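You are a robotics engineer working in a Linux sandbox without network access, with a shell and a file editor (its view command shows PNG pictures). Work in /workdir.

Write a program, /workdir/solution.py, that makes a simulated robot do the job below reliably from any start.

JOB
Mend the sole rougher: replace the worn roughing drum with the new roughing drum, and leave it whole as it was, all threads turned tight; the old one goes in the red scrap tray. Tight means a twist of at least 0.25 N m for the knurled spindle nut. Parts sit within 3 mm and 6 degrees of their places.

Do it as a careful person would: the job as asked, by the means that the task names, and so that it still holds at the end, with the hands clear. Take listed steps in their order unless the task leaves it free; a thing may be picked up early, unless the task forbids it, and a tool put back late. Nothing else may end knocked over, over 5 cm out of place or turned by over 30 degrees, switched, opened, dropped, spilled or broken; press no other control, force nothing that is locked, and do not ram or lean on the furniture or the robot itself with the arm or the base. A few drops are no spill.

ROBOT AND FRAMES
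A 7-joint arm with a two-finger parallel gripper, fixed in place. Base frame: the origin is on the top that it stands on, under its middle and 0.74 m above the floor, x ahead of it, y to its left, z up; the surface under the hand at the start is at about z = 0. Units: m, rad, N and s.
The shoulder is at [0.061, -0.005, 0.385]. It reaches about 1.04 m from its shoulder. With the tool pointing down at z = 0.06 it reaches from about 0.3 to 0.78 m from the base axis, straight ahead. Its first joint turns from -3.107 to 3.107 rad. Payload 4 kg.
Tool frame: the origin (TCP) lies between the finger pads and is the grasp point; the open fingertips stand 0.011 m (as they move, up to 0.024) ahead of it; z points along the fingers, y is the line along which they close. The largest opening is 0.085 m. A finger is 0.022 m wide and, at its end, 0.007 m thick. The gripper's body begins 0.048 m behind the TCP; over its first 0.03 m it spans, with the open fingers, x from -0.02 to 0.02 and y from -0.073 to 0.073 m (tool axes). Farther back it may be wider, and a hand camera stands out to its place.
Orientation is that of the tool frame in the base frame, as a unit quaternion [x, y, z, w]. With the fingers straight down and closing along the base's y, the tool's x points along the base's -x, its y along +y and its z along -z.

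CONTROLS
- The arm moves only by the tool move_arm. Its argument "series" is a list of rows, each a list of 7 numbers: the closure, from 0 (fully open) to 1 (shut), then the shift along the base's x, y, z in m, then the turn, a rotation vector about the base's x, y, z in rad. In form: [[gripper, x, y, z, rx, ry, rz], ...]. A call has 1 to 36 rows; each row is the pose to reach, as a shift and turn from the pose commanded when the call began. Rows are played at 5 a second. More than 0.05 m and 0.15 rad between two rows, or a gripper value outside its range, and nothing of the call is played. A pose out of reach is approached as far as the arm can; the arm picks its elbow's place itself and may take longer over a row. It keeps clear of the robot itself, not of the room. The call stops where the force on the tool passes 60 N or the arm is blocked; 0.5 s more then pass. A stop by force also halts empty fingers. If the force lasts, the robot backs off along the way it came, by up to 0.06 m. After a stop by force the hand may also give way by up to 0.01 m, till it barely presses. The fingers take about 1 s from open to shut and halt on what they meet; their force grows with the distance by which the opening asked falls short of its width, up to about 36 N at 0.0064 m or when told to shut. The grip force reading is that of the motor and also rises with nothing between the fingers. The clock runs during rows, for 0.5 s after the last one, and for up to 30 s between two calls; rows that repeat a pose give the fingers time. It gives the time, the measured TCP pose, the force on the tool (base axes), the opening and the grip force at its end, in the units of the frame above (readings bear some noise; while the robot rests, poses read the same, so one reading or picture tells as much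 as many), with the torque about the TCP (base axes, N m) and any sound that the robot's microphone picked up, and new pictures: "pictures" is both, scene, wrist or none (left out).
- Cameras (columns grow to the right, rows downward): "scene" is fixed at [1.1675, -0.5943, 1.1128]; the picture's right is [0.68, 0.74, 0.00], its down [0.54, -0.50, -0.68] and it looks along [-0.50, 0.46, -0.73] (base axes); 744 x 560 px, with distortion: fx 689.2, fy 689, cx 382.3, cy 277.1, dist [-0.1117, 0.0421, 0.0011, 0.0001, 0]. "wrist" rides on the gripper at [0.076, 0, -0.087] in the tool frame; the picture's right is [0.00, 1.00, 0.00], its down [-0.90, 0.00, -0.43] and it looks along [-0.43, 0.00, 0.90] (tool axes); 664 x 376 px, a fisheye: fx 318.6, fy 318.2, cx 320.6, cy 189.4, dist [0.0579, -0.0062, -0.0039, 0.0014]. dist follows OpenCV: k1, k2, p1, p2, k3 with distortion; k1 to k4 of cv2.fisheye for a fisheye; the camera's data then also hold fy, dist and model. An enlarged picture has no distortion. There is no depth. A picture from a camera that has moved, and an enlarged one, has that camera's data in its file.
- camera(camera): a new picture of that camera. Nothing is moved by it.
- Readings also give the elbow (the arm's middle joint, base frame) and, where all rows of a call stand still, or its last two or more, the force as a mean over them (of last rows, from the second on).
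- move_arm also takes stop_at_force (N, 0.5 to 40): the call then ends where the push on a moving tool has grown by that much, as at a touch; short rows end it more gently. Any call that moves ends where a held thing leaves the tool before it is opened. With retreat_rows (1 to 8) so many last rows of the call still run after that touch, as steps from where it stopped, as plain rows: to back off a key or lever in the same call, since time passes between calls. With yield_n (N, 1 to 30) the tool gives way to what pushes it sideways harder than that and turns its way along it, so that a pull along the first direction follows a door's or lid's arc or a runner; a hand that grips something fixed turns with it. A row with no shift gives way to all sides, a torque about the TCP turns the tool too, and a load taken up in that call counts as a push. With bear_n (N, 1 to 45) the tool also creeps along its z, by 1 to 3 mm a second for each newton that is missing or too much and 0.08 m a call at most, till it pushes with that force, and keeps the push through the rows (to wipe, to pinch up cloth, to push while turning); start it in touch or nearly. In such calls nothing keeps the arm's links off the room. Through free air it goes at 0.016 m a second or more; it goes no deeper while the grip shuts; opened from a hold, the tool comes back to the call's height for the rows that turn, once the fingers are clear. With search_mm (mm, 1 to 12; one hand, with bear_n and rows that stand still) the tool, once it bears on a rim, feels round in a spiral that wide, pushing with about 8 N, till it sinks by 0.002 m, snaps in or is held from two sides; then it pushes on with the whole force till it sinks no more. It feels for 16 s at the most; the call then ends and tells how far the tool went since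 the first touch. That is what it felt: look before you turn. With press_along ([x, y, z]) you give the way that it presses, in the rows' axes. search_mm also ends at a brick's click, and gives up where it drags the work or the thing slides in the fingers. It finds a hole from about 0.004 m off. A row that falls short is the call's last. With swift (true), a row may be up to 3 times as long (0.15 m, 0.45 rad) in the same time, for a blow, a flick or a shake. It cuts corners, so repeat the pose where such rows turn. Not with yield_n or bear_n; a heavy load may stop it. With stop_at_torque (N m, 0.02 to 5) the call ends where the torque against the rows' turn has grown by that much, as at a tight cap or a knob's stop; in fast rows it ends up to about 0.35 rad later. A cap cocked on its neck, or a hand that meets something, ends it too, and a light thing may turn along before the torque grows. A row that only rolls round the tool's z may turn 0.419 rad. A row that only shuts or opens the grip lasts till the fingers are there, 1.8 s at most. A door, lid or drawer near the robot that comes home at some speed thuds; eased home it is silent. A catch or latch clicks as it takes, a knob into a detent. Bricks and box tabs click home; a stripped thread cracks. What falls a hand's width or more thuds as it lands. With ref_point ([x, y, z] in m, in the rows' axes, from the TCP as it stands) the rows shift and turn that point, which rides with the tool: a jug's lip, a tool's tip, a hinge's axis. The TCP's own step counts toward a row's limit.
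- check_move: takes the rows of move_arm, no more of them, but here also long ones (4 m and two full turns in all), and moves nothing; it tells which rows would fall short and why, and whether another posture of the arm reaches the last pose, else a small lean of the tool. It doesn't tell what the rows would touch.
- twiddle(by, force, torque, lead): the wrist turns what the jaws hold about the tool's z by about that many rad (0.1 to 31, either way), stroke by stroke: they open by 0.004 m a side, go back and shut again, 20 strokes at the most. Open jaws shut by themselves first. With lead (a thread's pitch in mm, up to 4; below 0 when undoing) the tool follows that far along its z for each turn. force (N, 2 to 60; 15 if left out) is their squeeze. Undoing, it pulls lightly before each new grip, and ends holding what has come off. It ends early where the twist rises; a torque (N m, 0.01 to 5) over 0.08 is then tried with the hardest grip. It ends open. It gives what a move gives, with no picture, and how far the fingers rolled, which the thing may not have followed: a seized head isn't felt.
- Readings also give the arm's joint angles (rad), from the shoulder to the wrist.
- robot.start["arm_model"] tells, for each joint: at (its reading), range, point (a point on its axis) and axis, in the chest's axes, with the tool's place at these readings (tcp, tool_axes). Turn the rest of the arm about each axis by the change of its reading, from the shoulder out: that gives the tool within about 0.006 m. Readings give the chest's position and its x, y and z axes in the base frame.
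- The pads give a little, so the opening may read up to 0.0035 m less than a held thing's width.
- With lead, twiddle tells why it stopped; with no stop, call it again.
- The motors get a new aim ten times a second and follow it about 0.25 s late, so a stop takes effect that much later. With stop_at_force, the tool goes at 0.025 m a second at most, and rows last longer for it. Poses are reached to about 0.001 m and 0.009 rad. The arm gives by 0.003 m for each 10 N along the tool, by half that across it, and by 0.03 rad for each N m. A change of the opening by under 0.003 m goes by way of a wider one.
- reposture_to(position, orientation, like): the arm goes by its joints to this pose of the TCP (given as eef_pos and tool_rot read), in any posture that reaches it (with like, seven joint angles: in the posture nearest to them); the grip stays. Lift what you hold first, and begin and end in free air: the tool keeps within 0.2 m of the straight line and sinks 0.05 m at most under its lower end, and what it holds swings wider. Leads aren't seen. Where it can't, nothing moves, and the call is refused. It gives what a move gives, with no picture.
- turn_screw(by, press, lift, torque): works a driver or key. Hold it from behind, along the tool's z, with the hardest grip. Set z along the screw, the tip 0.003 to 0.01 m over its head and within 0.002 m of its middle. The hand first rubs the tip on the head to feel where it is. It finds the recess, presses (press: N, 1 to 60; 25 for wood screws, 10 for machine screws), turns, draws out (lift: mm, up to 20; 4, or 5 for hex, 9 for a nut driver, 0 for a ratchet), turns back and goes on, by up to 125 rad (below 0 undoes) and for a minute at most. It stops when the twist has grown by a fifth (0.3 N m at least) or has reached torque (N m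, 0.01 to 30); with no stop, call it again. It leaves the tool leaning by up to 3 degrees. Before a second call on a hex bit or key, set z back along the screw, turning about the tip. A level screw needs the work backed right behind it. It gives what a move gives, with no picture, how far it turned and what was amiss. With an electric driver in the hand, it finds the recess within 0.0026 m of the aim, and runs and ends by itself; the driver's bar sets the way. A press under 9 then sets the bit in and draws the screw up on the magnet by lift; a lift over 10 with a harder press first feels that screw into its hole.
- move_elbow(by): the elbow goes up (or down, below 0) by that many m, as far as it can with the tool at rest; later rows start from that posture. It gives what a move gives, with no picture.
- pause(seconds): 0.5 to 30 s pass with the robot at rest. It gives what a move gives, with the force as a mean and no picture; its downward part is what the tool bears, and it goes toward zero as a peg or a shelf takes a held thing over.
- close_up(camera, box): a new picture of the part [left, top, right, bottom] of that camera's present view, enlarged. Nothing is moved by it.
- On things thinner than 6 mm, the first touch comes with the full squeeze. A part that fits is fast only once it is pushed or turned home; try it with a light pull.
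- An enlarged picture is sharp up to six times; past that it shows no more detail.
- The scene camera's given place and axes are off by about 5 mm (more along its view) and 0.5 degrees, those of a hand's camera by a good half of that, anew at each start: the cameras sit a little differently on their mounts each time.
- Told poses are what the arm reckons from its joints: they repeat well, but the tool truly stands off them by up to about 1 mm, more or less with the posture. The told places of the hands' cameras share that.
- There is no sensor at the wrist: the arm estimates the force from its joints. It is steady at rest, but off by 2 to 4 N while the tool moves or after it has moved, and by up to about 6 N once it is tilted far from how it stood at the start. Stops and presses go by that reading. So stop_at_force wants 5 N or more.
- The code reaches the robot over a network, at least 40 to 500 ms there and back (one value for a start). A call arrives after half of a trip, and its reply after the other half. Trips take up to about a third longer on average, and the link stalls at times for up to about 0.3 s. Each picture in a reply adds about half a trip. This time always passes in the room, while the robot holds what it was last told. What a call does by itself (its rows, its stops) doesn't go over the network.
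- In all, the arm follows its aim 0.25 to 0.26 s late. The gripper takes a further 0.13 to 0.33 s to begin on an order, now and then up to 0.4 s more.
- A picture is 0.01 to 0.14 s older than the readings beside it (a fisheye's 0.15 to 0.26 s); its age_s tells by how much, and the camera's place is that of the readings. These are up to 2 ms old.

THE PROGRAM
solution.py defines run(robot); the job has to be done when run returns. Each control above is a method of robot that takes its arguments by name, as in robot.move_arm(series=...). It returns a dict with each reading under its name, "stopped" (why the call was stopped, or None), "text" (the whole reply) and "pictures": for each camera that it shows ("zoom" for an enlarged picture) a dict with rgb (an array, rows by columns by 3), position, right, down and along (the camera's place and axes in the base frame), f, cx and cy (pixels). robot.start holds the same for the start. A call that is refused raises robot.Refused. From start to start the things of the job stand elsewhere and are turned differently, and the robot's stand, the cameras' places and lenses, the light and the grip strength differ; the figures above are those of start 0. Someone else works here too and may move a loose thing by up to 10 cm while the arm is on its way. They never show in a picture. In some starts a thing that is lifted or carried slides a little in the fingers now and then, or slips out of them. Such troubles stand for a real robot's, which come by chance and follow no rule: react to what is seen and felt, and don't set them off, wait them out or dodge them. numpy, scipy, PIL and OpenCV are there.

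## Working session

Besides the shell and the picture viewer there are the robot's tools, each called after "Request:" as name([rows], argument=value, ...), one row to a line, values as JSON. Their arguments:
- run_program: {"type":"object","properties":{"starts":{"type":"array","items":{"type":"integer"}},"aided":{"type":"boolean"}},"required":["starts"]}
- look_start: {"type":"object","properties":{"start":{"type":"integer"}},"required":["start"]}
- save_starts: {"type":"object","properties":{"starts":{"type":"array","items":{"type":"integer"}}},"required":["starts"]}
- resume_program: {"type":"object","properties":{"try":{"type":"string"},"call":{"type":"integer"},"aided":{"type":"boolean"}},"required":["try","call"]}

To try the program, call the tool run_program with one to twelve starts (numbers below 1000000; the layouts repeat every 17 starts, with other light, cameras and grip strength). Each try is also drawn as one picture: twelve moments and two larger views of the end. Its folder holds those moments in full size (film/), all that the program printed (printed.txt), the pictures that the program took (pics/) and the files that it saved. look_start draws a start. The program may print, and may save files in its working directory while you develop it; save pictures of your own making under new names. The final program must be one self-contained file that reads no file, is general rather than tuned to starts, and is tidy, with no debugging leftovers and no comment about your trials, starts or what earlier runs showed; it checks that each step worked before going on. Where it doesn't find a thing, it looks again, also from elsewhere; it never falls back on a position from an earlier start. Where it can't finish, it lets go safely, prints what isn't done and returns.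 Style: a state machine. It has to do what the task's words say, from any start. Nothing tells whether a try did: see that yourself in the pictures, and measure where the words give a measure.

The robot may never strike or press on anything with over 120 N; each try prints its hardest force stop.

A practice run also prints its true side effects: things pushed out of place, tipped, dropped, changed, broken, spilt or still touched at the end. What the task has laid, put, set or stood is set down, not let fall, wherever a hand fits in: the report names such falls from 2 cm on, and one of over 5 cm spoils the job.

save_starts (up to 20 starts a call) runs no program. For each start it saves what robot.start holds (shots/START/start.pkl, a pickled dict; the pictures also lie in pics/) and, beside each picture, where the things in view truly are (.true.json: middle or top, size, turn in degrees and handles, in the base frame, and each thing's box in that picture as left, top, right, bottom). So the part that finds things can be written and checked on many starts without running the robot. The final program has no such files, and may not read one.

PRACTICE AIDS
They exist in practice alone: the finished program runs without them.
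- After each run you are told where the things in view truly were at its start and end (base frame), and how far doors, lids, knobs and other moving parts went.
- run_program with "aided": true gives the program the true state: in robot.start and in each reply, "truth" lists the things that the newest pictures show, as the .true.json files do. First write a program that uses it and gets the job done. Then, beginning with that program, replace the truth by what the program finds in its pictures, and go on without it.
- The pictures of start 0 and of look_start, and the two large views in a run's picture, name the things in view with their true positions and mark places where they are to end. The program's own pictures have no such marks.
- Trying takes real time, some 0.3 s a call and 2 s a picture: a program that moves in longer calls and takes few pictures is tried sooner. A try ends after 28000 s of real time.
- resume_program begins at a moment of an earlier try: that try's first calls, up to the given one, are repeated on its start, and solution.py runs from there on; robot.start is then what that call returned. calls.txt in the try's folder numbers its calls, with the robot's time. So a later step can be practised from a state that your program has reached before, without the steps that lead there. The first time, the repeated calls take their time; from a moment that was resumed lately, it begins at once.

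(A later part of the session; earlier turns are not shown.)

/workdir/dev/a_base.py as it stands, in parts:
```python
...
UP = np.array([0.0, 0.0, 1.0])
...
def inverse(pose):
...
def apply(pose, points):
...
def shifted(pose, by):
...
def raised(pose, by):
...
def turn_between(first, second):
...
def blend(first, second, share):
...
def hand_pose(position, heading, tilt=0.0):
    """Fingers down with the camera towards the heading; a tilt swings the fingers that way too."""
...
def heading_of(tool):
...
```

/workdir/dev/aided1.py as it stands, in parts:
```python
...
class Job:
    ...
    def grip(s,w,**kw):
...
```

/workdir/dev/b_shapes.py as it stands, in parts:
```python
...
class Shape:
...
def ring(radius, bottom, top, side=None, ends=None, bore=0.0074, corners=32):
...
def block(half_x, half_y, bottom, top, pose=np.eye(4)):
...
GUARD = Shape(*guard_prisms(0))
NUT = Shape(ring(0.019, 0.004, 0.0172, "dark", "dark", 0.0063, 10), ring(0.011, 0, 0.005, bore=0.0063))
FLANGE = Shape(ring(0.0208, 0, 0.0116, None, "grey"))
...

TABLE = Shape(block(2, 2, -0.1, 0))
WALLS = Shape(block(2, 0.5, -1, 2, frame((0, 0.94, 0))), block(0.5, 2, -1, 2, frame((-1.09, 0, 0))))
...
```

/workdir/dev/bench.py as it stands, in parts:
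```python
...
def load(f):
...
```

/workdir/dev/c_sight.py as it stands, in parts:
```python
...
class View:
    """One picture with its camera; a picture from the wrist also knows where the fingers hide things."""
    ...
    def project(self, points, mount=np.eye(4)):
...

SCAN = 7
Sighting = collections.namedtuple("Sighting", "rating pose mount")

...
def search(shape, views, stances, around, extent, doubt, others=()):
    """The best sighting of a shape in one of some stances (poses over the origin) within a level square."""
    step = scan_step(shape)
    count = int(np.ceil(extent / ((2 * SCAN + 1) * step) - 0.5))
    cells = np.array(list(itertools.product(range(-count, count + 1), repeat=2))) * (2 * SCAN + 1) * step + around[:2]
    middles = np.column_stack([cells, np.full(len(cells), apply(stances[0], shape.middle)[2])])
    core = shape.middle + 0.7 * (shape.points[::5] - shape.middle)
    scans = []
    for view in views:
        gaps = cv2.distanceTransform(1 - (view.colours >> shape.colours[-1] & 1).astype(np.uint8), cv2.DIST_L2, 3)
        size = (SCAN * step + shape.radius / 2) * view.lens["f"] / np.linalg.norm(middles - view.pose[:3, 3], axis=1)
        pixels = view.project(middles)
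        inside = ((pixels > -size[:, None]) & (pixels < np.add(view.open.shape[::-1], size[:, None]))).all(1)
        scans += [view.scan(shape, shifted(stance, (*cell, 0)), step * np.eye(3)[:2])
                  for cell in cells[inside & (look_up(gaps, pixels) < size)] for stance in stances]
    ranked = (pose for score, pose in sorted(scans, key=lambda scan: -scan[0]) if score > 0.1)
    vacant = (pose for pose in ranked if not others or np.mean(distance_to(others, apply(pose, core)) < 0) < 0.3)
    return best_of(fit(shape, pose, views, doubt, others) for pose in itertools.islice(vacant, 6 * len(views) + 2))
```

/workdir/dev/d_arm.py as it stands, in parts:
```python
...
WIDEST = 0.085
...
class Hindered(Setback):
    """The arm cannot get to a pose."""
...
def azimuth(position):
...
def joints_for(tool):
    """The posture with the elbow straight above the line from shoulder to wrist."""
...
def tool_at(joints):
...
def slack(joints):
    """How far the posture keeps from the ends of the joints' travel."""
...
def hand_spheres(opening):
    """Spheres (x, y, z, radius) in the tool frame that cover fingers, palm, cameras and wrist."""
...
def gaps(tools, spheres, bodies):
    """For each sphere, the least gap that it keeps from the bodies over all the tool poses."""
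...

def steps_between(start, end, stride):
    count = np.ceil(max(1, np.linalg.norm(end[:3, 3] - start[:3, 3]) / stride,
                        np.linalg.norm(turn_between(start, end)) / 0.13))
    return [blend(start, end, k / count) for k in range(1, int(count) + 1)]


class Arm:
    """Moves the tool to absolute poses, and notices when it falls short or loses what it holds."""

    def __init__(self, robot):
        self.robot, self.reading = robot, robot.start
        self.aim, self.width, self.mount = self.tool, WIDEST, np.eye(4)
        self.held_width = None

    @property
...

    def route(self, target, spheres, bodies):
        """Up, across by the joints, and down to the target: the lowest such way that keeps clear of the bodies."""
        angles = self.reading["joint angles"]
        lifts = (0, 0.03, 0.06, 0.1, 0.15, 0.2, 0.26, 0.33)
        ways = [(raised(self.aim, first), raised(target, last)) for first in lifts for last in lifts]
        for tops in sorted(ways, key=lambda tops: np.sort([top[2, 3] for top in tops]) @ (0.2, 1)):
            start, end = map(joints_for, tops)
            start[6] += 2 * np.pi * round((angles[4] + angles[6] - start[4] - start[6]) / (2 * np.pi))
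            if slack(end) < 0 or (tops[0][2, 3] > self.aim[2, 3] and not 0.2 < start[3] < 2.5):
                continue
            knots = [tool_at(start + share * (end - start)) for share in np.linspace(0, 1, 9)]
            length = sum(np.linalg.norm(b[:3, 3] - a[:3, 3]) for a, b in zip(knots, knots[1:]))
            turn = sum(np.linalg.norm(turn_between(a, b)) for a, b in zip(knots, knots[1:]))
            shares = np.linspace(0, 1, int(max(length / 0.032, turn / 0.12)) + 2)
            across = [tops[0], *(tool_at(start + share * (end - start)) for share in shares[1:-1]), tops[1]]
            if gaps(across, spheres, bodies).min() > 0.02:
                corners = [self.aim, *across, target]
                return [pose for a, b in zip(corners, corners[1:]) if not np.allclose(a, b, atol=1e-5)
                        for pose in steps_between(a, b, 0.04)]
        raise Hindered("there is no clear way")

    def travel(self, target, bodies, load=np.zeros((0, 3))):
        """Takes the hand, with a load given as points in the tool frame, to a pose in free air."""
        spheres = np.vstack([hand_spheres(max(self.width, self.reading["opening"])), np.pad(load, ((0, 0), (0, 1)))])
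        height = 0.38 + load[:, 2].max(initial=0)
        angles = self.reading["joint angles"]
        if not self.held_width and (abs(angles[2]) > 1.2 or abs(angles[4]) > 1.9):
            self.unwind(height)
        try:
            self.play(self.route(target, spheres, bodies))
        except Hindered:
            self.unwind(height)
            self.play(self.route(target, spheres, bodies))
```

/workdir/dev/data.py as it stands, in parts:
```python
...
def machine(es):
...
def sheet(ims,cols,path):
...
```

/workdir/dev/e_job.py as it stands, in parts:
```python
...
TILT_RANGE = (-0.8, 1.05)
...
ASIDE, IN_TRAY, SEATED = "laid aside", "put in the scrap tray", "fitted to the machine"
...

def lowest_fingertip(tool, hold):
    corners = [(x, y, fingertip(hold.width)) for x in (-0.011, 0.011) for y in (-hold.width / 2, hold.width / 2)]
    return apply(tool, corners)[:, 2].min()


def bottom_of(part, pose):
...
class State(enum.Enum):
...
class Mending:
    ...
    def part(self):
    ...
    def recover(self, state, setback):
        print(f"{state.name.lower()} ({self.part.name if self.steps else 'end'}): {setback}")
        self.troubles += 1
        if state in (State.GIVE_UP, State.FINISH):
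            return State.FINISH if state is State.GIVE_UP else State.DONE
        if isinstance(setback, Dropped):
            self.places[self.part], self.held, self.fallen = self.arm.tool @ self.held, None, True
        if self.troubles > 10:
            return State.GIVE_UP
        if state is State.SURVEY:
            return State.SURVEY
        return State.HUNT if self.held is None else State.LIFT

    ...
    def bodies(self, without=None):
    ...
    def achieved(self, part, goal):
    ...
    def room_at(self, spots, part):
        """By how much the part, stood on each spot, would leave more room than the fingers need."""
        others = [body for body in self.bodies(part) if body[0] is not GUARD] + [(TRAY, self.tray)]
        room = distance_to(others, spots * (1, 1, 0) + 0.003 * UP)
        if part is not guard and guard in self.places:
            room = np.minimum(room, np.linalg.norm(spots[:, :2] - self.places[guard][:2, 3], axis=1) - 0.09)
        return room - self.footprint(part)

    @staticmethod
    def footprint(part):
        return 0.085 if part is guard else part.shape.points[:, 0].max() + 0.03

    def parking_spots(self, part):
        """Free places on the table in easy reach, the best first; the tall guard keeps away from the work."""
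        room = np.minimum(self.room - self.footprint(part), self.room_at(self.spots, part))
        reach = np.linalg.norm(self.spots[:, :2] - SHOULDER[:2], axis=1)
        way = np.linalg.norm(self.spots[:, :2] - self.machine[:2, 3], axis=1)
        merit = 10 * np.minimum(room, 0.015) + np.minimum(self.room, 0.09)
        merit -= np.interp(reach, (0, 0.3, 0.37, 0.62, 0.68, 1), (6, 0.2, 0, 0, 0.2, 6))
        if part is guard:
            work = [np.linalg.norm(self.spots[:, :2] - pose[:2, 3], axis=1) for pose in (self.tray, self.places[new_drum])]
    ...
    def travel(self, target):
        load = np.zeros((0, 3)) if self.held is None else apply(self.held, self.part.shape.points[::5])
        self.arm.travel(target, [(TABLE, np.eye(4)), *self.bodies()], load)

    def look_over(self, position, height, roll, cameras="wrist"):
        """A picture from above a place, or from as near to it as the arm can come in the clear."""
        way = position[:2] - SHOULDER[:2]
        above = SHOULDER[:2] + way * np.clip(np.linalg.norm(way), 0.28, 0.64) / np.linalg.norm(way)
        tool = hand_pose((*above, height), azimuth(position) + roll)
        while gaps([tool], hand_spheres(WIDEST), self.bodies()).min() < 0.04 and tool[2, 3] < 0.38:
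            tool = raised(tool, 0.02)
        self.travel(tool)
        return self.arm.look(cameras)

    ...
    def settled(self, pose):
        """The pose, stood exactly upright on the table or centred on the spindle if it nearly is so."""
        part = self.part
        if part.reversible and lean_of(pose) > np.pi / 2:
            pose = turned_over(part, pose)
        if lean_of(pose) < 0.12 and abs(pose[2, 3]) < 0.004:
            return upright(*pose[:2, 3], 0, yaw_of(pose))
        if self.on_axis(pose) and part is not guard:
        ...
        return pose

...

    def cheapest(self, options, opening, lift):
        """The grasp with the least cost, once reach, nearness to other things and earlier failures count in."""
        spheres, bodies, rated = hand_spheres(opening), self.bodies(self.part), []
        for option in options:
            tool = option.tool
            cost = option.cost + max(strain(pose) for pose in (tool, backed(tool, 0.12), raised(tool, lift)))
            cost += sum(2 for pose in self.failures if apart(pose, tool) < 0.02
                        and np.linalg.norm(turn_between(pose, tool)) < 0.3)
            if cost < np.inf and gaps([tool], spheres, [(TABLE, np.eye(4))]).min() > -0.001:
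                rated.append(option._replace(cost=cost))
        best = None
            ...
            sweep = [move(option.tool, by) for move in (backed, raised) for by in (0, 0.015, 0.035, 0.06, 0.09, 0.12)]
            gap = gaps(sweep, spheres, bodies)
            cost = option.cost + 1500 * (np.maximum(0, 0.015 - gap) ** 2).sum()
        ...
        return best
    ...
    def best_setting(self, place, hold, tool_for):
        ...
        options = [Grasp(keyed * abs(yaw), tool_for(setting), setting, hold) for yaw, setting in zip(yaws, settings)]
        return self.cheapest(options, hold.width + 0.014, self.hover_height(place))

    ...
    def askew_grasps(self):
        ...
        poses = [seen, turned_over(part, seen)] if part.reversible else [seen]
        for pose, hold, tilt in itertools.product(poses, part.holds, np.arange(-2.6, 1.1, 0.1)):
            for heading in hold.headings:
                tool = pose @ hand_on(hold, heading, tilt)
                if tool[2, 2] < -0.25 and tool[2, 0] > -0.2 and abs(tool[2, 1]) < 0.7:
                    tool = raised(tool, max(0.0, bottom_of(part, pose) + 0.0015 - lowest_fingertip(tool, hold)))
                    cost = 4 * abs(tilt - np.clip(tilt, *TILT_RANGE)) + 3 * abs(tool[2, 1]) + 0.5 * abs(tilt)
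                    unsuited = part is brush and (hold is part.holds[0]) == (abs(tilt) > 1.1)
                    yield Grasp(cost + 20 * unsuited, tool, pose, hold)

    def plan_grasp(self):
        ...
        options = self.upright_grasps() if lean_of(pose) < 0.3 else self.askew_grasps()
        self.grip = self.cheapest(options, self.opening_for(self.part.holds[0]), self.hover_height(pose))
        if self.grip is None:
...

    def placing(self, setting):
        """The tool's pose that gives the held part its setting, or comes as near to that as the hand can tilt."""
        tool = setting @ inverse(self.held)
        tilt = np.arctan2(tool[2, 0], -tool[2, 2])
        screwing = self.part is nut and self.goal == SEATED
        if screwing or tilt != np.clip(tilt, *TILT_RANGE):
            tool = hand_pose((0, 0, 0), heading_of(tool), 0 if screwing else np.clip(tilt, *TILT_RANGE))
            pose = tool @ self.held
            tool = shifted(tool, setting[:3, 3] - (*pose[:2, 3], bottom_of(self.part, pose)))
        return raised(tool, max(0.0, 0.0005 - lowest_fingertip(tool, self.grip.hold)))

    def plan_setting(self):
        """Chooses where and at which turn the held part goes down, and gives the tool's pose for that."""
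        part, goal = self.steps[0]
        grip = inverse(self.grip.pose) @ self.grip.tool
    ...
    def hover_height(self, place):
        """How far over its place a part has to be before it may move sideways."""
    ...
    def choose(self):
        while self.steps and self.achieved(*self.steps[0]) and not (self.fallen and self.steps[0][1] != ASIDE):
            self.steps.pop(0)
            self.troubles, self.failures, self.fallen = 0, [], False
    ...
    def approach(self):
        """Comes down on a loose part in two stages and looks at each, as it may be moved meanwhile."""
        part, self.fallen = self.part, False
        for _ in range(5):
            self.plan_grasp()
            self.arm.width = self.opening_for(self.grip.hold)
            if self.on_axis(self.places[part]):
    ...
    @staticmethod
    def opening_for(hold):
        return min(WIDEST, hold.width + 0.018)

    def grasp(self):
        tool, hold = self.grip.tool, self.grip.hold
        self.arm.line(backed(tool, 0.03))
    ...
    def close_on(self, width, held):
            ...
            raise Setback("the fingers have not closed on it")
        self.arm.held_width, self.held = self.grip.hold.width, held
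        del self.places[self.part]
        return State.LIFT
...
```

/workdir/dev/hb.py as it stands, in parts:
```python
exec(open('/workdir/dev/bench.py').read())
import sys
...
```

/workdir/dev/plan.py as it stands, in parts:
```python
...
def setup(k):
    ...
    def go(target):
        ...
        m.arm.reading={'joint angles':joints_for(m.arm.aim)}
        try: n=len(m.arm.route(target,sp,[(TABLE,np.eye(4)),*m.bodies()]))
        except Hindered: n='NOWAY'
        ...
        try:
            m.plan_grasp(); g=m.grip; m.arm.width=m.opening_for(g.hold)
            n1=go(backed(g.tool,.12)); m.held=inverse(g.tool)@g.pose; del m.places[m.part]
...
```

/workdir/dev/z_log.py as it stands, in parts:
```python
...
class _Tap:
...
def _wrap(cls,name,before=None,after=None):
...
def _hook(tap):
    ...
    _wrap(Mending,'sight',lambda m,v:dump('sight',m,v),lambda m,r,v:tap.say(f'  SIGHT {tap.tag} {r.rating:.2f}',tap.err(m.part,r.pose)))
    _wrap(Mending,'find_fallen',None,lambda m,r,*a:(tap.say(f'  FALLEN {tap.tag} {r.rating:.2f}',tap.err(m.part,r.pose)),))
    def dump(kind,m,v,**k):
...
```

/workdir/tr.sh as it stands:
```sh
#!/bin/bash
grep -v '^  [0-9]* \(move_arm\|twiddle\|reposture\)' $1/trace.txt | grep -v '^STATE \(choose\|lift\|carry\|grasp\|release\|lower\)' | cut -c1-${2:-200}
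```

View /workdir/pics/a.png

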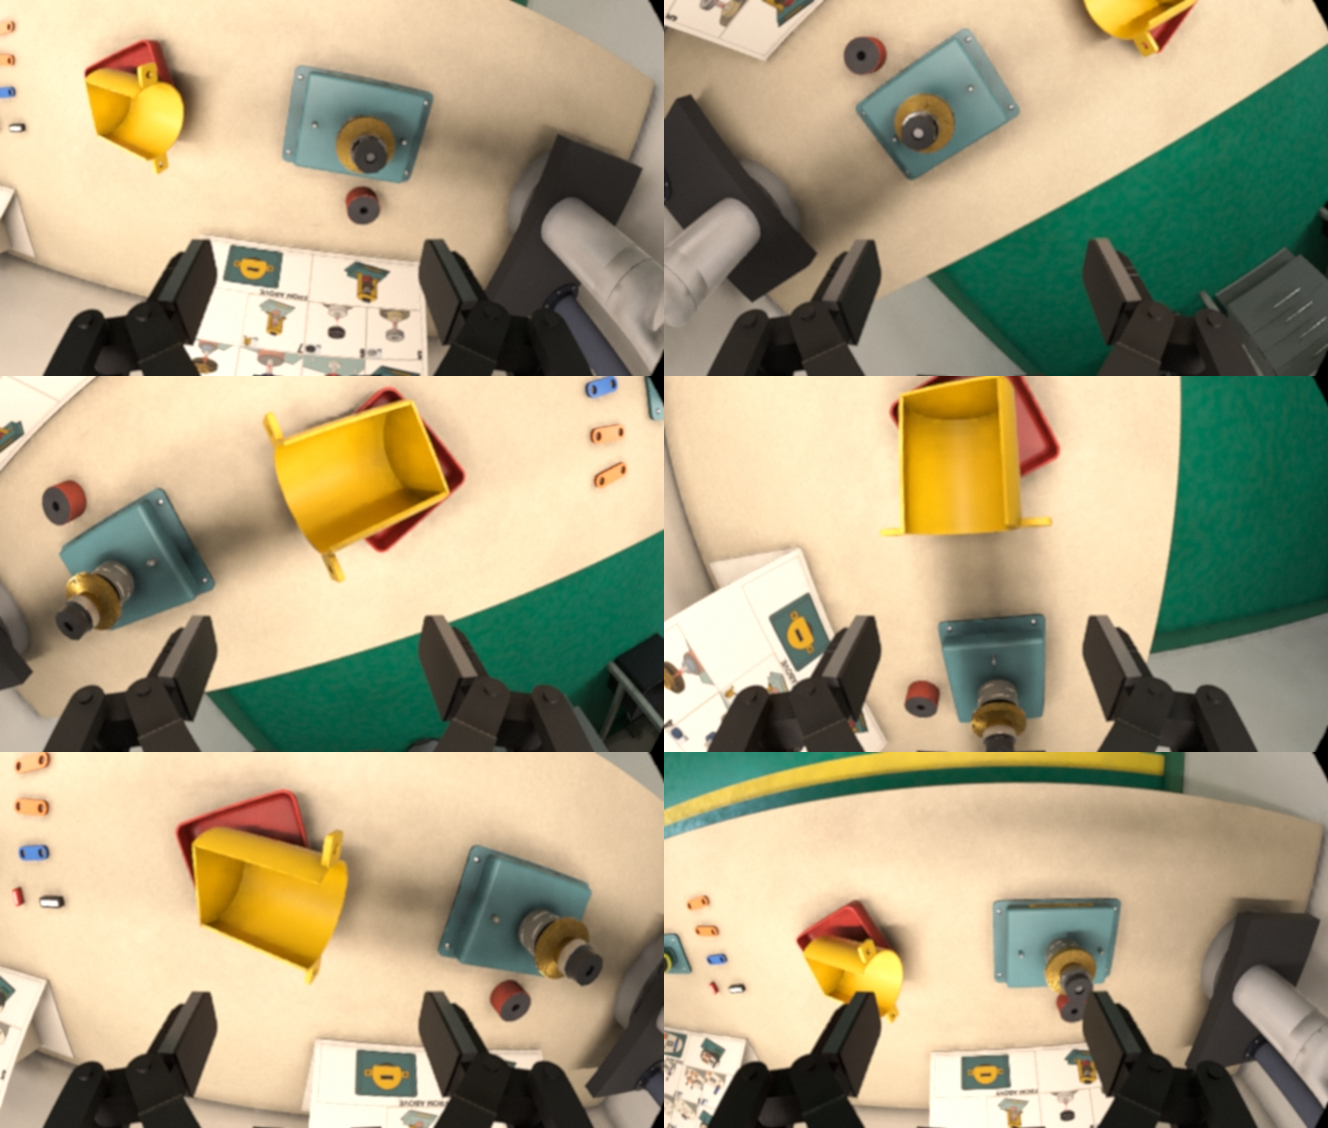

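View /workdir/pics/b.png

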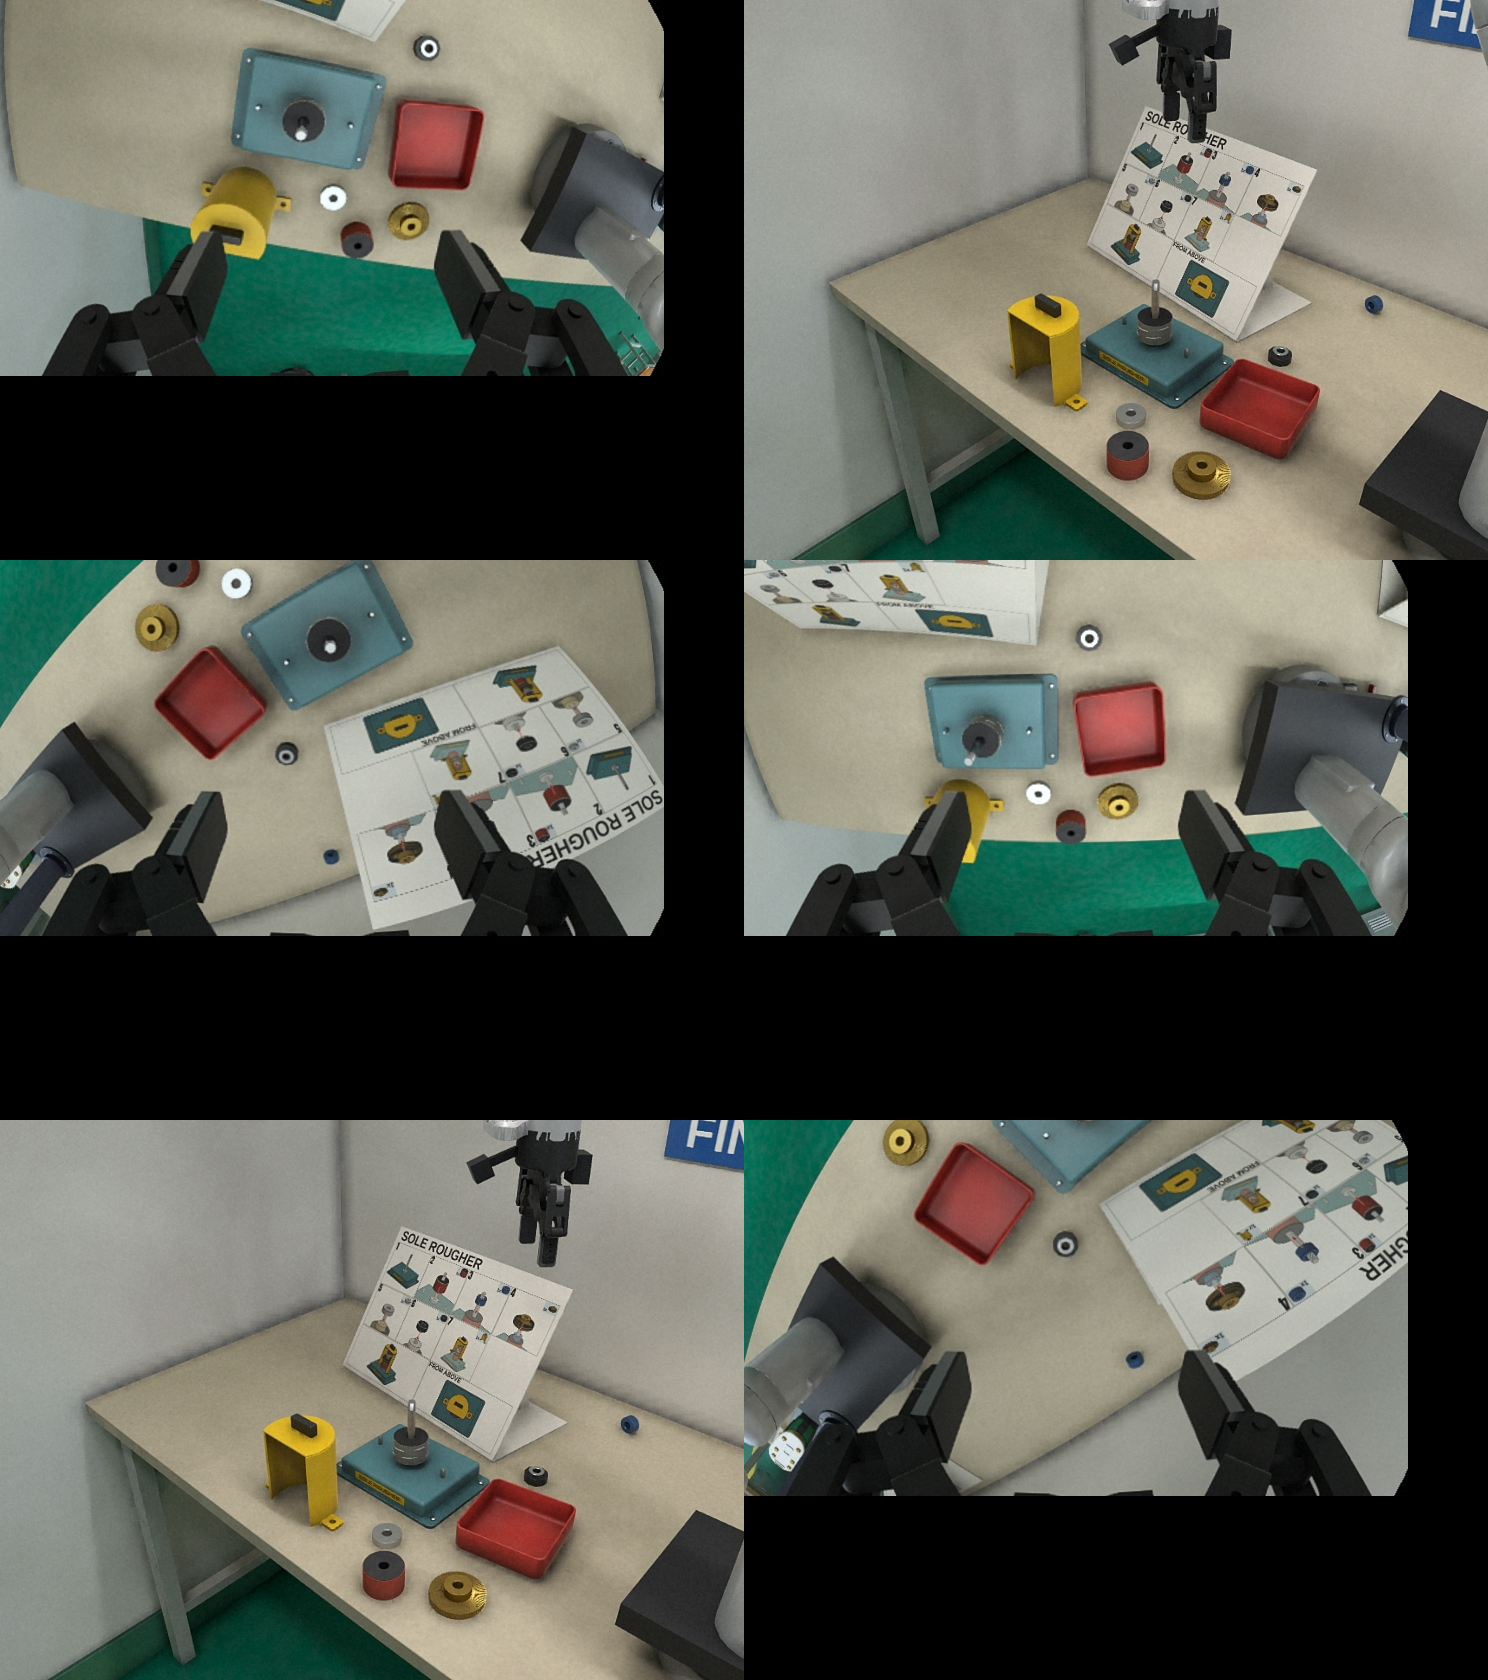

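```bash
cd /workdir && ./tr.sh runs/024_start5 170 | sed -n 8,40p;  ./tr.sh runs/024_start1 170 | sed -n 8,36p
```

```text
STATE approach spindle nut laid aside
  grip cost 0.45 [-1.67, 0.8, 0.0, 1.52, 0.0, 0.82, 0.11]
STATE unscrew spindle nut laid aside
SETBACK State.CARRY Dropped('let fall')
STATE hunt spindle nut laid aside
  FALLEN hunt spindle nut 0.73 err=[-1.   0.3 -4. ] lean=2.5/180 yaw=14.0
  FALLEN hunt spindle nut 0.71 err=[-0.5  0.3 -5.7] lean=1.8/180 yaw=17.9
STATE approach spindle nut laid aside
  SIGHT approach spindle nut 0.78 err=[-1.2  0.2 -7.1] lean=1.4/180 yaw=-17.8
  SIGHT approach spindle nut 0.74 err=[-1.6  0.3 -6.9] lean=0.5/180 yaw=-17.3
  grip cost 0.36 [-1.91, 0.98, 0.0, 1.75, -0.02, 0.4, 2.02]
  HELD carry spindle nut 0.77 shift=[0.7 0.1 1.9] err=[-0.3  0.6 -5.9] lean=0.3/180 yaw=17.0
  SIGHT release spindle nut 0.51 at=[-125.2 -381.7   -0.6] lean=0.0
STATE approach clamp flange laid aside
  grip cost 0.09 [-1.67, 0.82, 0.0, 1.52, 0.0, 0.79, 0.11]
SETBACK State.CARRY Dropped('let fall')
STATE hunt clamp flange laid aside
  FALLEN hunt clamp flange 0.84 at=[  60.2 -507.3   33.5] lean=1.2
  FALLEN hunt clamp flange 0.84 at=[  60.4 -507.3   33.5] lean=0.7
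STATE approach clamp flange laid aside
  SIGHT approach clamp flange 0.89 at=[  60.4 -507.1   33.3] lean=1.1
  SIGHT approach clamp flange 0.44 at=[  60.4 -507.3   33.3] lean=1.0
  grip cost 1.27 [-1.57, 0.95, 0.0, 1.62, -0.01, 0.59, -1.03]
  HELD carry clamp flange 0.78 shift=[ 0.6  0.1 -0.2] at=[ 134.3 -460.    55.4] lean=0.3
  SIGHT release clamp flange 0.87 at=[ 134.1 -459.3   -0.4] lean=0.0
STATE approach brass brush laid aside
  grip cost 0.02 [-1.67, 0.84, 0.0, 1.53, 0.0, 0.77, 0.11]
  HELD carry brass brush 0.55 shift=[ 0.5  0.1 -0.7] at=[ 154.2 -319.8   56. ] lean=0.6
  SIGHT release brass brush 0.77 at=[ 153.7 -319.4   -0.4] lean=0.0
STATE approach spacer laid aside
  grip cost 0.80 [-1.67, 0.89, 0.0, 1.54, 0.0, 0.72, 0.11]
SETBACK State.CARRY Dropped('let fall')
STATE hunt spacer laid aside
  SIGHT release guard 0.84 err=[ 0.7 -0.8 -1.5] lean=0.0/0 yaw=-0.8
STATE approach spindle nut laid aside
  grip cost 0.44 [-0.02, 0.49, 0.0, 2.28, 0.0, 0.37, 0.01]
STATE unscrew spindle nut laid aside
SETBACK State.CARRY Dropped('let fall')
STATE hunt spindle nut laid aside
  FALLEN hunt spindle nut 0.67 err=[ 0.7 -0.5 -2.3] lean=1.4/0 yaw=-7.7
  FALLEN hunt spindle nut 0.81 err=[ 0.9 -0.3 -0.3] lean=1.2/0 yaw=17.6
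STATE approach clamp flange laid aside
  grip cost 0.07 [-0.02, 0.53, 0.0, 2.29, 0.0, 0.32, 0.01]
  HELD carry clamp flange 0.60 shift=[ 0.1 -0.2 -0.3] err=[ 1.1  0.3 -0.1] lean=0.2/0
  SIGHT release clamp flange 0.74 err=[ 0.1 -0.3 -0.4] lean=0.0/0
STATE approach brass brush laid aside
  grip cost 0.05 [-0.02, 0.56, 0.0, 2.3, 0.0, 0.28, 0.01]
SETBACK State.CARRY Dropped('let fall')
STATE hunt brass brush laid aside
  FALLEN hunt brass brush 0.77 err=[ 0.5 -0.2 -1.9] lean=11.3/11
  FALLEN hunt brass brush 0.73 err=[ 0.3  0.2 -0.4] lean=10.9/11
STATE approach brass brush laid aside
  SIGHT approach brass brush 0.77 err=[ 0.7  0.4 -0.6] lean=10.9/11
  SIGHT approach brass brush 0.71 err=[-0.  -0.3  0.3] lean=10.8/11
  grip cost 0.14 [-0.26, 0.91, 0.0, 1.9, -0.6, 0.27, -0.43]
  HELD carry brass brush 0.55 shift=[0.4 0.2 0.7] err=[ 0.9  0.3 -0.6] lean=0.6/2
  SIGHT release brass brush 0.79 err=[ 0.2 -0.4 -0.5] lean=0.0/0
STATE approach spacer laid aside
  grip cost 1.07 [-0.02, 0.64, 0.0, 2.31, 0.0, 0.19, 0.01]
SETBACK State.CARRY Dropped('let fall')
STATE hunt spacer laid aside
  FALLEN hunt spacer 0.00 none
```

```bash
cd /workdir && cat dev/bench.py && python3 - <<'E'
exec(open('dev/bench.py').read())
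ims=[]
fs=sorted(glob.glob('runs/024_start5/sight_*.pkl'))+sorted(glob.glob('runs/02[1-3]_*/sight_*.pkl'))
seen=collections.Counter()
for f in fs:
    d=pickle.load(open(f,'rb'))
    if d['part']!='spindle nut': continue
    r=f.split('/')[1]; seen[r]+=1
    if '024' not in r and seen[r]!=2: continue
    v=View(d['pic'],d['tool'],d['w'],d['mount']); p=d['places']['spindle nut']; u=v.project(apply(p,NUT.middle)).astype(int)
    im=np.pad(d['pic']['rgb'][:,:,::-1],((60,60),(60,60),(0,0)))[u[1]+15:u[1]+105,u[0]+15:u[0]+105]
    im=cv2.resize(im,None,fx=2,fy=2,interpolation=cv2.INTER_CUBIC); cv2.putText(im,r[:3]+r[9:],(2,12),0,.45,(0,0,255)); ims.append(im)
sheet(ims,7,'pics/a.png')
E
```

```text
exec(open('/workdir/dev/data.py').read())
PARTS={p.name:p for p in [guard,nut,flange,brush,spacer,worn_drum,new_drum]}
TN={'guard':'spindle guard','spindle nut':'knurled spindle nut','clamp flange':'clamp flange','brass brush':'brass brush','spacer':'spindle spacer','worn drum':'worn roughing drum','new drum':'new roughing drum'}
def load(f):
    d=pickle.load(open(f,'rb'))
    class R: start=dict(eef_pos=d['tool'][:3,3],tool_rot=Rotation.from_matrix(d['tool'][:3,:3]).as_quat(),opening=d['w'],pictures={'wrist':d['pic']})
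    m=Mending(R); m.arm.mount=d['mount']; m.machine,m.tray,m.leaflet=d['machine'],d['tray'],d['leaflet']
    m.places={PARTS[k]:v for k,v in d['places'].items()}; p=PARTS[d['part']]; m.steps=[(p,d['goal'])]
    m.grip=Grasp(0,None,None,p.holds[d['hold']]); m.held=d.get('held')
    t=[t for t in d['truth'] or [] if t['name']==TN[d['part']]]
    return m,m.arm.view(),(t[0] if t else None),d
def error(m,pose,t):
    if t is None or pose is None: return np.zeros(3),0
    return (apply(pose,m.part.shape.middle)-t['centre'])*1e3,np.degrees(lean_of(pose))-t['tilt']
def crop(v,bodies,label,box=(170,90,470,340),scale=2):
    im=draw(v,bodies,scale,False)[box[1]*scale:box[3]*scale,box[0]*scale:box[2]*scale].copy(); cv2.putText(im,label,(5,20),0,.6,(0,0,255),2); return im
```

View /workdir/pics/a.png

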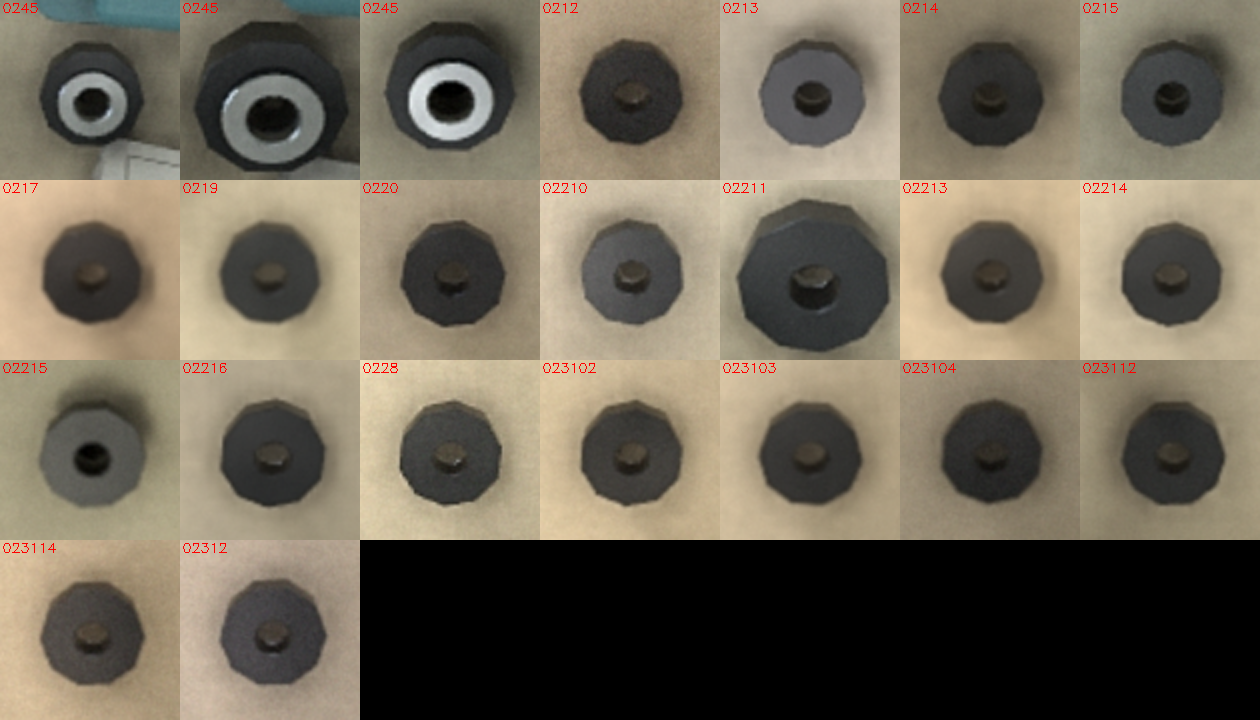

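```bash
cd /workdir && cp -r dev dev_bak1 && python3 - <<'E'
p='dev/d_arm.py'; s=open(p).read()
a=s.index('    def route(self'); b=s.index('    def travel(self')
s=s[:a]+'''    def route(self, target, spheres, bodies):
        """The way to the target by the joints, arched just so high that it keeps clear of the bodies."""
        angles, start, end = self.reading["joint angles"], joints_for(self.aim), joints_for(target)
        start[6] += 2 * np.pi * round((angles[4] + angles[6] - start[4] - start[6]) / (2 * np.pi))
        knots = [tool_at(joints) for joints in np.linspace(start, end, 9)]
        count = int(sum(map(strides, knots, knots[1:])) / 0.85) + 2
        knots = [self.aim, *(tool_at(joints) for joints in np.linspace(start, end, count)[1:-1]), target]
        needs = np.array([clearing_lift(knot, spheres, bodies) for knot in knots])
        peak = max(knot[2, 3] + need for knot, need in zip(knots, needs))
        lifts = [min(needs[:k + 2].max(), needs[max(k - 1, 0):].max(), peak - knots[k][2, 3]) for k in range(count)]
        arch = list(map(raised, knots, lifts))
        if slack(end) < 0 or any(not 0.2 < joints_for(pose)[3] < 2.5 for pose, lift in zip(arch, lifts) if lift):
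            raise Hindered("there is no way within reach")
        corners = [self.aim, *arch, target]
        return [pose for a, b in zip(corners, corners[1:]) if strides(a, b) > 0.001 for pose in steps_between(a, b)]

'''+s[b:]
a=s.index('def steps_between'); b=s.index('class Arm:')
s=s[:a]+'''def clearing_lift(tool, spheres, bodies):
    """By how much the hand has to be raised from a pose to keep well clear of the bodies."""
    for lift in np.arange(0, 0.35, 0.01):
        if gaps([raised(tool, lift)], spheres, bodies).min() > 0.02:
            return lift
    raise Hindered("there is no clear way")


def strides(start, end, stride=0.04):
    return max(np.linalg.norm(end[:3, 3] - start[:3, 3]) / stride, np.linalg.norm(turn_between(start, end)) / 0.135)


def steps_between(start, end, stride=0.04):
    count = max(1, int(np.ceil(strides(start, end, stride))))
    return [blend(start, end, k / count) for k in range(1, count + 1)]


'''+s[b:]
open(p,'w').write(s)

p='dev/e_job.py'; s=open(p).read()
def rep(a,b):
    global s
    assert s.count(a)==1,(s.count(a),a); s=s.replace(a,b)
rep('''    def cheapest(self, options, opening, lift):''','''    def cheapest(self, options, lift):''')
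rep('''        spheres, bodies, rated = hand_spheres(opening), self.bodies(self.part), []
        for option in options:
            tool = option.tool
''','''        bodies, rated = self.bodies(self.part), []
        spheres = {hold.width: hand_spheres(opening_for(hold)) for hold in self.part.holds}
        for option in options:
            tool = option.tool
''')
rep('''gaps([tool], spheres, [(TABLE, np.eye(4))]).min() > -0.001''','''gaps([tool], spheres[option.hold.width], ON_TABLE).min() > -0.001''')
rep('''gap = gaps(sweep, spheres, bodies)''','''gap = gaps(sweep, spheres[option.hold.width], bodies)''')
rep('''self.cheapest(options, hold.width + 0.014, self.hover_height(place))''','''self.cheapest(options, self.hover_height(place))''')
rep('''self.cheapest(options, self.opening_for(self.part.holds[0]), self.hover_height(pose))''','''self.cheapest(options, self.hover_height(pose))''')
rep('''    @staticmethod
    def opening_for(hold):
        return min(WIDEST, hold.width + 0.018)

''','')
rep('self.opening_for(self.grip.hold)','opening_for(self.grip.hold)')
rep('''def lowest_fingertip(tool, hold):''','''def opening_for(hold):
    return min(WIDEST, hold.width + 0.018)


def lowest_fingertip(tool, hold):''')
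rep('[(TABLE, np.eye(4)), *self.bodies()]','ON_TABLE + self.bodies()')
# placing
a=s.index('    def placing(self'); b=s.index('    def plan_setting(self')
s=s[:a]+'''    def placing(self, setting):
        """The tool's pose that gives the held part its setting, or comes as near to that as the hand can tilt."""
        tool, hold = setting @ inverse(self.held), self.grip.hold
        heading, tilt = heading_of(tool), np.arctan2(tool[2, 0], -tool[2, 2])
        screwing = self.part is nut and self.goal == SEATED
        palm = np.array([sphere for sphere in hand_spheres(hold.width) if sphere[2] < -0.05])
        while screwing or abs(tilt) > 1.3 or gaps([tool], palm, ON_TABLE).min() < 0.004:
            tilt, screwing = 0 if screwing else tilt - 0.04 * np.sign(tilt), False
            tool = hand_pose((0, 0, 0), heading, tilt)
            pose = tool @ self.held
            tool = shifted(tool, setting[:3, 3] - (*pose[:2, 3], bottom_of(self.part, pose)))
        return raised(tool, max(0.0, 0.0005 - lowest_fingertip(tool, hold)))

'''+s[b:]
rep('np.arange(-2.6, 1.1, 0.1)','np.arange(-2.6, 2.65, 0.1)')
rep('''                if tool[2, 2] < -0.25 and tool[2, 0] > -0.2 and abs(tool[2, 1]) < 0.7:''','''                if tool[2, 2] < -0.25 and tool[2, 0] > -0.75 and abs(tool[2, 1]) < 0.7:''')
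rep('''cost = 4 * abs(tilt - np.clip(tilt, *TILT_RANGE)) + 3 * abs(tool[2, 1]) + 0.5 * abs(tilt)''','''cost = 12 * abs(tilt - np.clip(tilt, *TILT_RANGE)) + 3 * abs(tool[2, 1]) + 0.5 * abs(tilt)''')
rep('cost + 20 * unsuited','cost + 30 * unsuited')
# look_over
rep('''        tool = hand_pose((*above, height), azimuth(position) + roll)
        while gaps([tool], hand_spheres(WIDEST), self.bodies()).min() < 0.04 and tool[2, 3] < 0.38:
            tool = raised(tool, 0.02)
''','''        tool = hand_pose((*above, height), azimuth(position) + roll)
        for _ in range(30 if self.machine is not None else 0):
            if gaps([tool], hand_spheres(WIDEST), self.bodies()).min() < 0.04:
                tool = shifted(tool, 0.08 * (self.machine[:3, 3] + 0.4 * UP - tool[:3, 3]))
''')
# fallen
rep('''        while self.steps and self.achieved(*self.steps[0]) and not (self.fallen and self.steps[0][1] != ASIDE):
''','''        """Goes on to the first step that is not done; what has fallen into its place is set down there again."""
        while self.steps and self.achieved(*self.steps[0]):
            if self.fallen and self.steps[0][1] != ASIDE and self.troubles < 6:
                break
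''')
rep('''        part, self.fallen = self.part, False
''','''        part = self.part
''')
rep('''        self.arm.held_width, self.held = self.grip.hold.width, held
''','''        self.arm.held_width, self.held, self.fallen = self.grip.hold.width, held, False
''')
rep('''        if self.troubles > 10:
''','''        if isinstance(setback, Hindered) and state in (State.APPROACH, State.GRASP):
            self.failures.append(self.grip.tool)
        if self.troubles > 10:
''')
open(p,'w').write(s)

p='dev/b_shapes.py'; s=open(p).read()
rep('TABLE = Shape(block(2, 2, -0.1, 0))','ON_TABLE = [(Shape(block(2, 2, -0.1, 0)), np.eye(4))]')
rep('ring(0.011, 0, 0.005, bore=0.0063)','ring(0.012, 0, 0.005, bore=0.0063)')
open(p,'w').write(s)
p='dev/c_sight.py'; s=open(p).read()
rep('''    middles = np.column_stack''','''    cells = cells[np.linalg.norm(cells, axis=1) < REACH + SCAN * step]
    middles = np.column_stack''')
rep('SCAN = 7\n','SCAN, REACH = 7, 0.9\n')
open(p,'w').write(s)
p='dev/plan.py'; s=open(p).read()
rep('[(TABLE,np.eye(4)),*m.bodies()]','ON_TABLE+m.bodies()'); rep('m.opening_for','opening_for')
open(p,'w').write(s)
p='dev/z_log.py'; s=open(p).read()
rep('''    _wrap(Mending,'find_fallen',None,''','''    def bf(m,views,*a): dump('fallen',m,None,views=[(v.lens,v.pose,v.open) for v in views],args=a)
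    _wrap(Mending,'find_fallen',bf,''')
open(p,'w').write(s)
E
time python3 dev/plan.py 0 1 2 3 4 5 6 7 8 9 10 11 12 13 14 15 16 | grep -v room
```

```text
== 0 [ 0.47 -0.  ] tray [0.72 0.05] drum [ 0.63 -0.12]
   worn drum put in the scrap tray  cost 2.39 tilt 0.61 [ 1.01  1.69  0.93 -2.7 ] -> [ 1.34  0.91  1.08 -2.07] 20 9 0.2s
   new drum fitted to the machine  cost 1.73 tilt 0.61 [ 1.2   1.33  0.88 -2.3 ] -> [ 1.01  1.69  0.93 -2.7 ] 5 8 0.1s
== 1 [ 0.37 -0.  ] tray [ 0.74 -0.09] drum [ 0.51 -0.14]
   worn drum put in the scrap tray  cost 2.89 tilt -0.61 [1.02 1.67 1.06 0.01] -> [ 1.16  1.43  0.46 -1.1 ] 8 26 0.2s
   new drum fitted to the machine  cost 2.05 tilt -0.61 [ 1.29  1.05  1.38 -0.29] -> [1.02 1.67 1.06 0.01] 16 9 0.1s
== 2 [ 0.37 -0.06] tray [ 0.64 -0.07] drum [ 0.47 -0.18]
   worn drum put in the scrap tray  cost 2.87 tilt -0.61 [ 1.02  1.66  1.08 -0.03] -> [1.1  1.64 0.6  0.71] 7 21 0.2s
   new drum fitted to the machine  cost 2.07 tilt -0.61 [ 1.23  1.23  1.24 -0.35] -> [ 1.02  1.66  1.08 -0.03] 30 9 0.2s
== 3 [0.53 0.  ] tray [0.33 0.  ] drum [0.43 0.14]
   worn drum put in the scrap tray  cost 2.81 tilt -0.61 [ 1.18  1.16  1.34 -0.41] -> [1.03 2.1  0.61 0.01] 8 19 0.2s
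   new drum fitted to the machine  cost 2.07 tilt -0.61 [1.21 1.29 1.25 0.  ] -> [ 1.18  1.16  1.34 -0.41] 10 11 0.1s
== 4 [ 0.48 -0.14] tray [ 0.24 -0.23] drum [0.33 0.01]
   worn drum put in the scrap tray  cost 2.76 tilt -0.61 [ 1.19  1.15  1.39 -0.23] -> [1.06 1.8  0.87 0.14] 6 9 0.2s
   new drum fitted to the machine  cost 2.04 tilt -0.61 [1.07 1.8  0.88 0.02] -> [ 1.19  1.15  1.39 -0.23] 11 10 0.1s
== 5 [ 0.   -0.53] tray [ 0.01 -0.33] drum [ 0.2 -0.4]
   worn drum put in the scrap tray  cost 2.91 tilt -0.61 [ 1.2   1.11  1.26 -0.66] -> [1.11 1.6  1.03 0.13] 12 15 0.2s
   new drum fitted to the machine  cost 2.14 tilt -0.61 [1.25 1.17 1.32 0.15] -> [ 1.2   1.11  1.26 -0.66] 9 19 0.2s
== 6 [ 0.42 -0.21] tray [ 0.62 -0.13] drum [ 0.56 -0.36]
   worn drum put in the scrap tray  cost 2.47 tilt 0.61 [1.01 1.67 0.94 2.69] -> [1.1  1.64 0.63 2.45] 19 8 0.2s
   new drum fitted to the machine  cost 1.67 tilt 0.61 [1.24 1.21 0.91 2.19] -> [1.01 1.67 0.94 2.69] 8 8 0.1s
== 7 [ 0.42 -0.06] tray [ 0.65 -0.04] drum [0.38 0.07]
   worn drum put in the scrap tray  cost 2.84 tilt -0.61 [ 1.08  1.46  1.21 -0.04] -> [1.34 0.9  1.26 0.82] 6 14 0.2s
   new drum fitted to the machine  cost 2.04 tilt -0.61 [1.12 1.61 1.01 0.13] -> [ 1.08  1.46  1.21 -0.04] 8 9 0.1s
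== 8 [ 0.37 -0.06] tray [ 0.69 -0.11] drum [ 0.49 -0.19]
   worn drum put in the scrap tray  cost 2.90 tilt -0.61 [ 1.02  1.66  1.08 -0.03] -> [ 1.16  1.43  0.65 -0.96] 6 20 0.2s
   new drum fitted to the machine  cost 2.06 tilt -0.61 [ 1.3   1.04  1.38 -0.32] -> [ 1.02  1.66  1.08 -0.03] 12 7 0.1s
== 9 [ 0.37 -0.06] tray [ 0.58 -0.18] drum [ 0.39 -0.17]
   worn drum put in the scrap tray  cost 2.82 tilt -0.61 [ 1.02  1.66  1.08 -0.03] -> [ 1.3   1.02  1.25 -0.69] 7 12 0.2s
   new drum fitted to the machine  cost 2.04 tilt -0.61 [ 1.16  1.45  1.12 -0.2 ] -> [ 1.02  1.66  1.08 -0.03] 5 8 0.1s
== 10 [0.32 0.14] tray [0.6  0.21] drum [ 0.62 -0.01]
   worn drum put in the scrap tray  cost 2.84 tilt -0.61 [1.   1.72 1.03 0.  ] -> [1.27 1.08 1.14 0.8 ] 11 12 0.2s
   new drum fitted to the machine  cost 2.12 tilt -0.61 [ 1.36  0.87  1.36 -0.67] -> [1.   1.72 1.03 0.  ] 27 17 0.2s
== 11 [ 0.42 -0.15] tray [ 0.6  -0.21] drum [ 0.81 -0.2 ]
   worn drum put in the scrap tray  cost 2.82 tilt -0.61 [ 1.12  1.34  1.29 -0.05] -> [ 1.36  0.83  1.36 -0.73] 8 10 0.2s
   new drum fitted to the machine  cost 2.25 tilt -0.61 [ 1.42  0.71  0.88 -1.56] -> [ 1.12  1.34  1.29 -0.05] 8 18 0.2s
== 12 [0.32 0.14] tray [0.54 0.12] drum [ 0.54 -0.03]
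   worn drum put in the scrap tray  cost 2.82 tilt -0.61 [1.   1.72 1.03 0.  ] -> [1.24 1.17 1.22 0.53] 10 8 0.2s
   new drum fitted to the machine  cost 2.09 tilt -0.61 [ 1.06  1.88  0.63 -0.35] -> [1.   1.72 1.03 0.  ] 30 24 0.2s
== 13 [ 0.42 -0.21] tray [ 0.7  -0.21] drum [ 0.59 -0.4 ]
   worn drum put in the scrap tray  cost 2.37 tilt 0.61 [1.01 1.67 0.94 2.69] -> [ 1.43  0.66  1.27 -2.05] 27 34 0.3s
   new drum fitted to the machine  cost 1.65 tilt 0.61 [1.18 1.39 0.6  2.1 ] -> [1.01 1.67 0.94 2.69] 30 10 0.2s
== 14 [ 0.47 -0.15] tray [ 0.69 -0.11] drum [ 0.64 -0.34]
   worn drum put in the scrap tray  cost 2.07 tilt 0.61 [1.01 1.68 0.9  2.63] -> [ 1.15  1.47  0.59 -2.19] 17 30 0.3s
   new drum fitted to the machine  cost 1.35 tilt 0.61 [ 1.24  1.19  0.78 -2.02] -> [1.01 1.68 0.9  2.63] 6 31 0.2s
== 15 [ 0.45 -0.16] tray [0.37 0.01] drum [ 0.51 -0.07]
   worn drum put in the scrap tray  cost 2.77 tilt -0.61 [1.17 1.21 1.37 0.06] -> [1.09 1.7  0.95 0.12] 7 9 0.2s
   new drum fitted to the machine  cost 2.06 tilt -0.61 [1.28 1.07 1.37 0.26] -> [1.17 1.21 1.37 0.06] 6 7 0.1s
== 16 [ 0.42 -0.06] tray [ 0.69 -0.03] drum [ 0.69 -0.15]
   worn drum put in the scrap tray  cost 2.86 tilt -0.61 [ 1.08  1.46  1.21 -0.04] -> [1.33 0.92 1.15 0.97] 7 17 0.2s
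   new drum fitted to the machine  cost 2.40 tilt -0.61 [1.36 0.88 1.14 1.03] -> [ 1.08  1.46  1.21 -0.04] 4 18 0.2s
real	0m32.791s
user	0m32.031s
sys	0m0.186s
```

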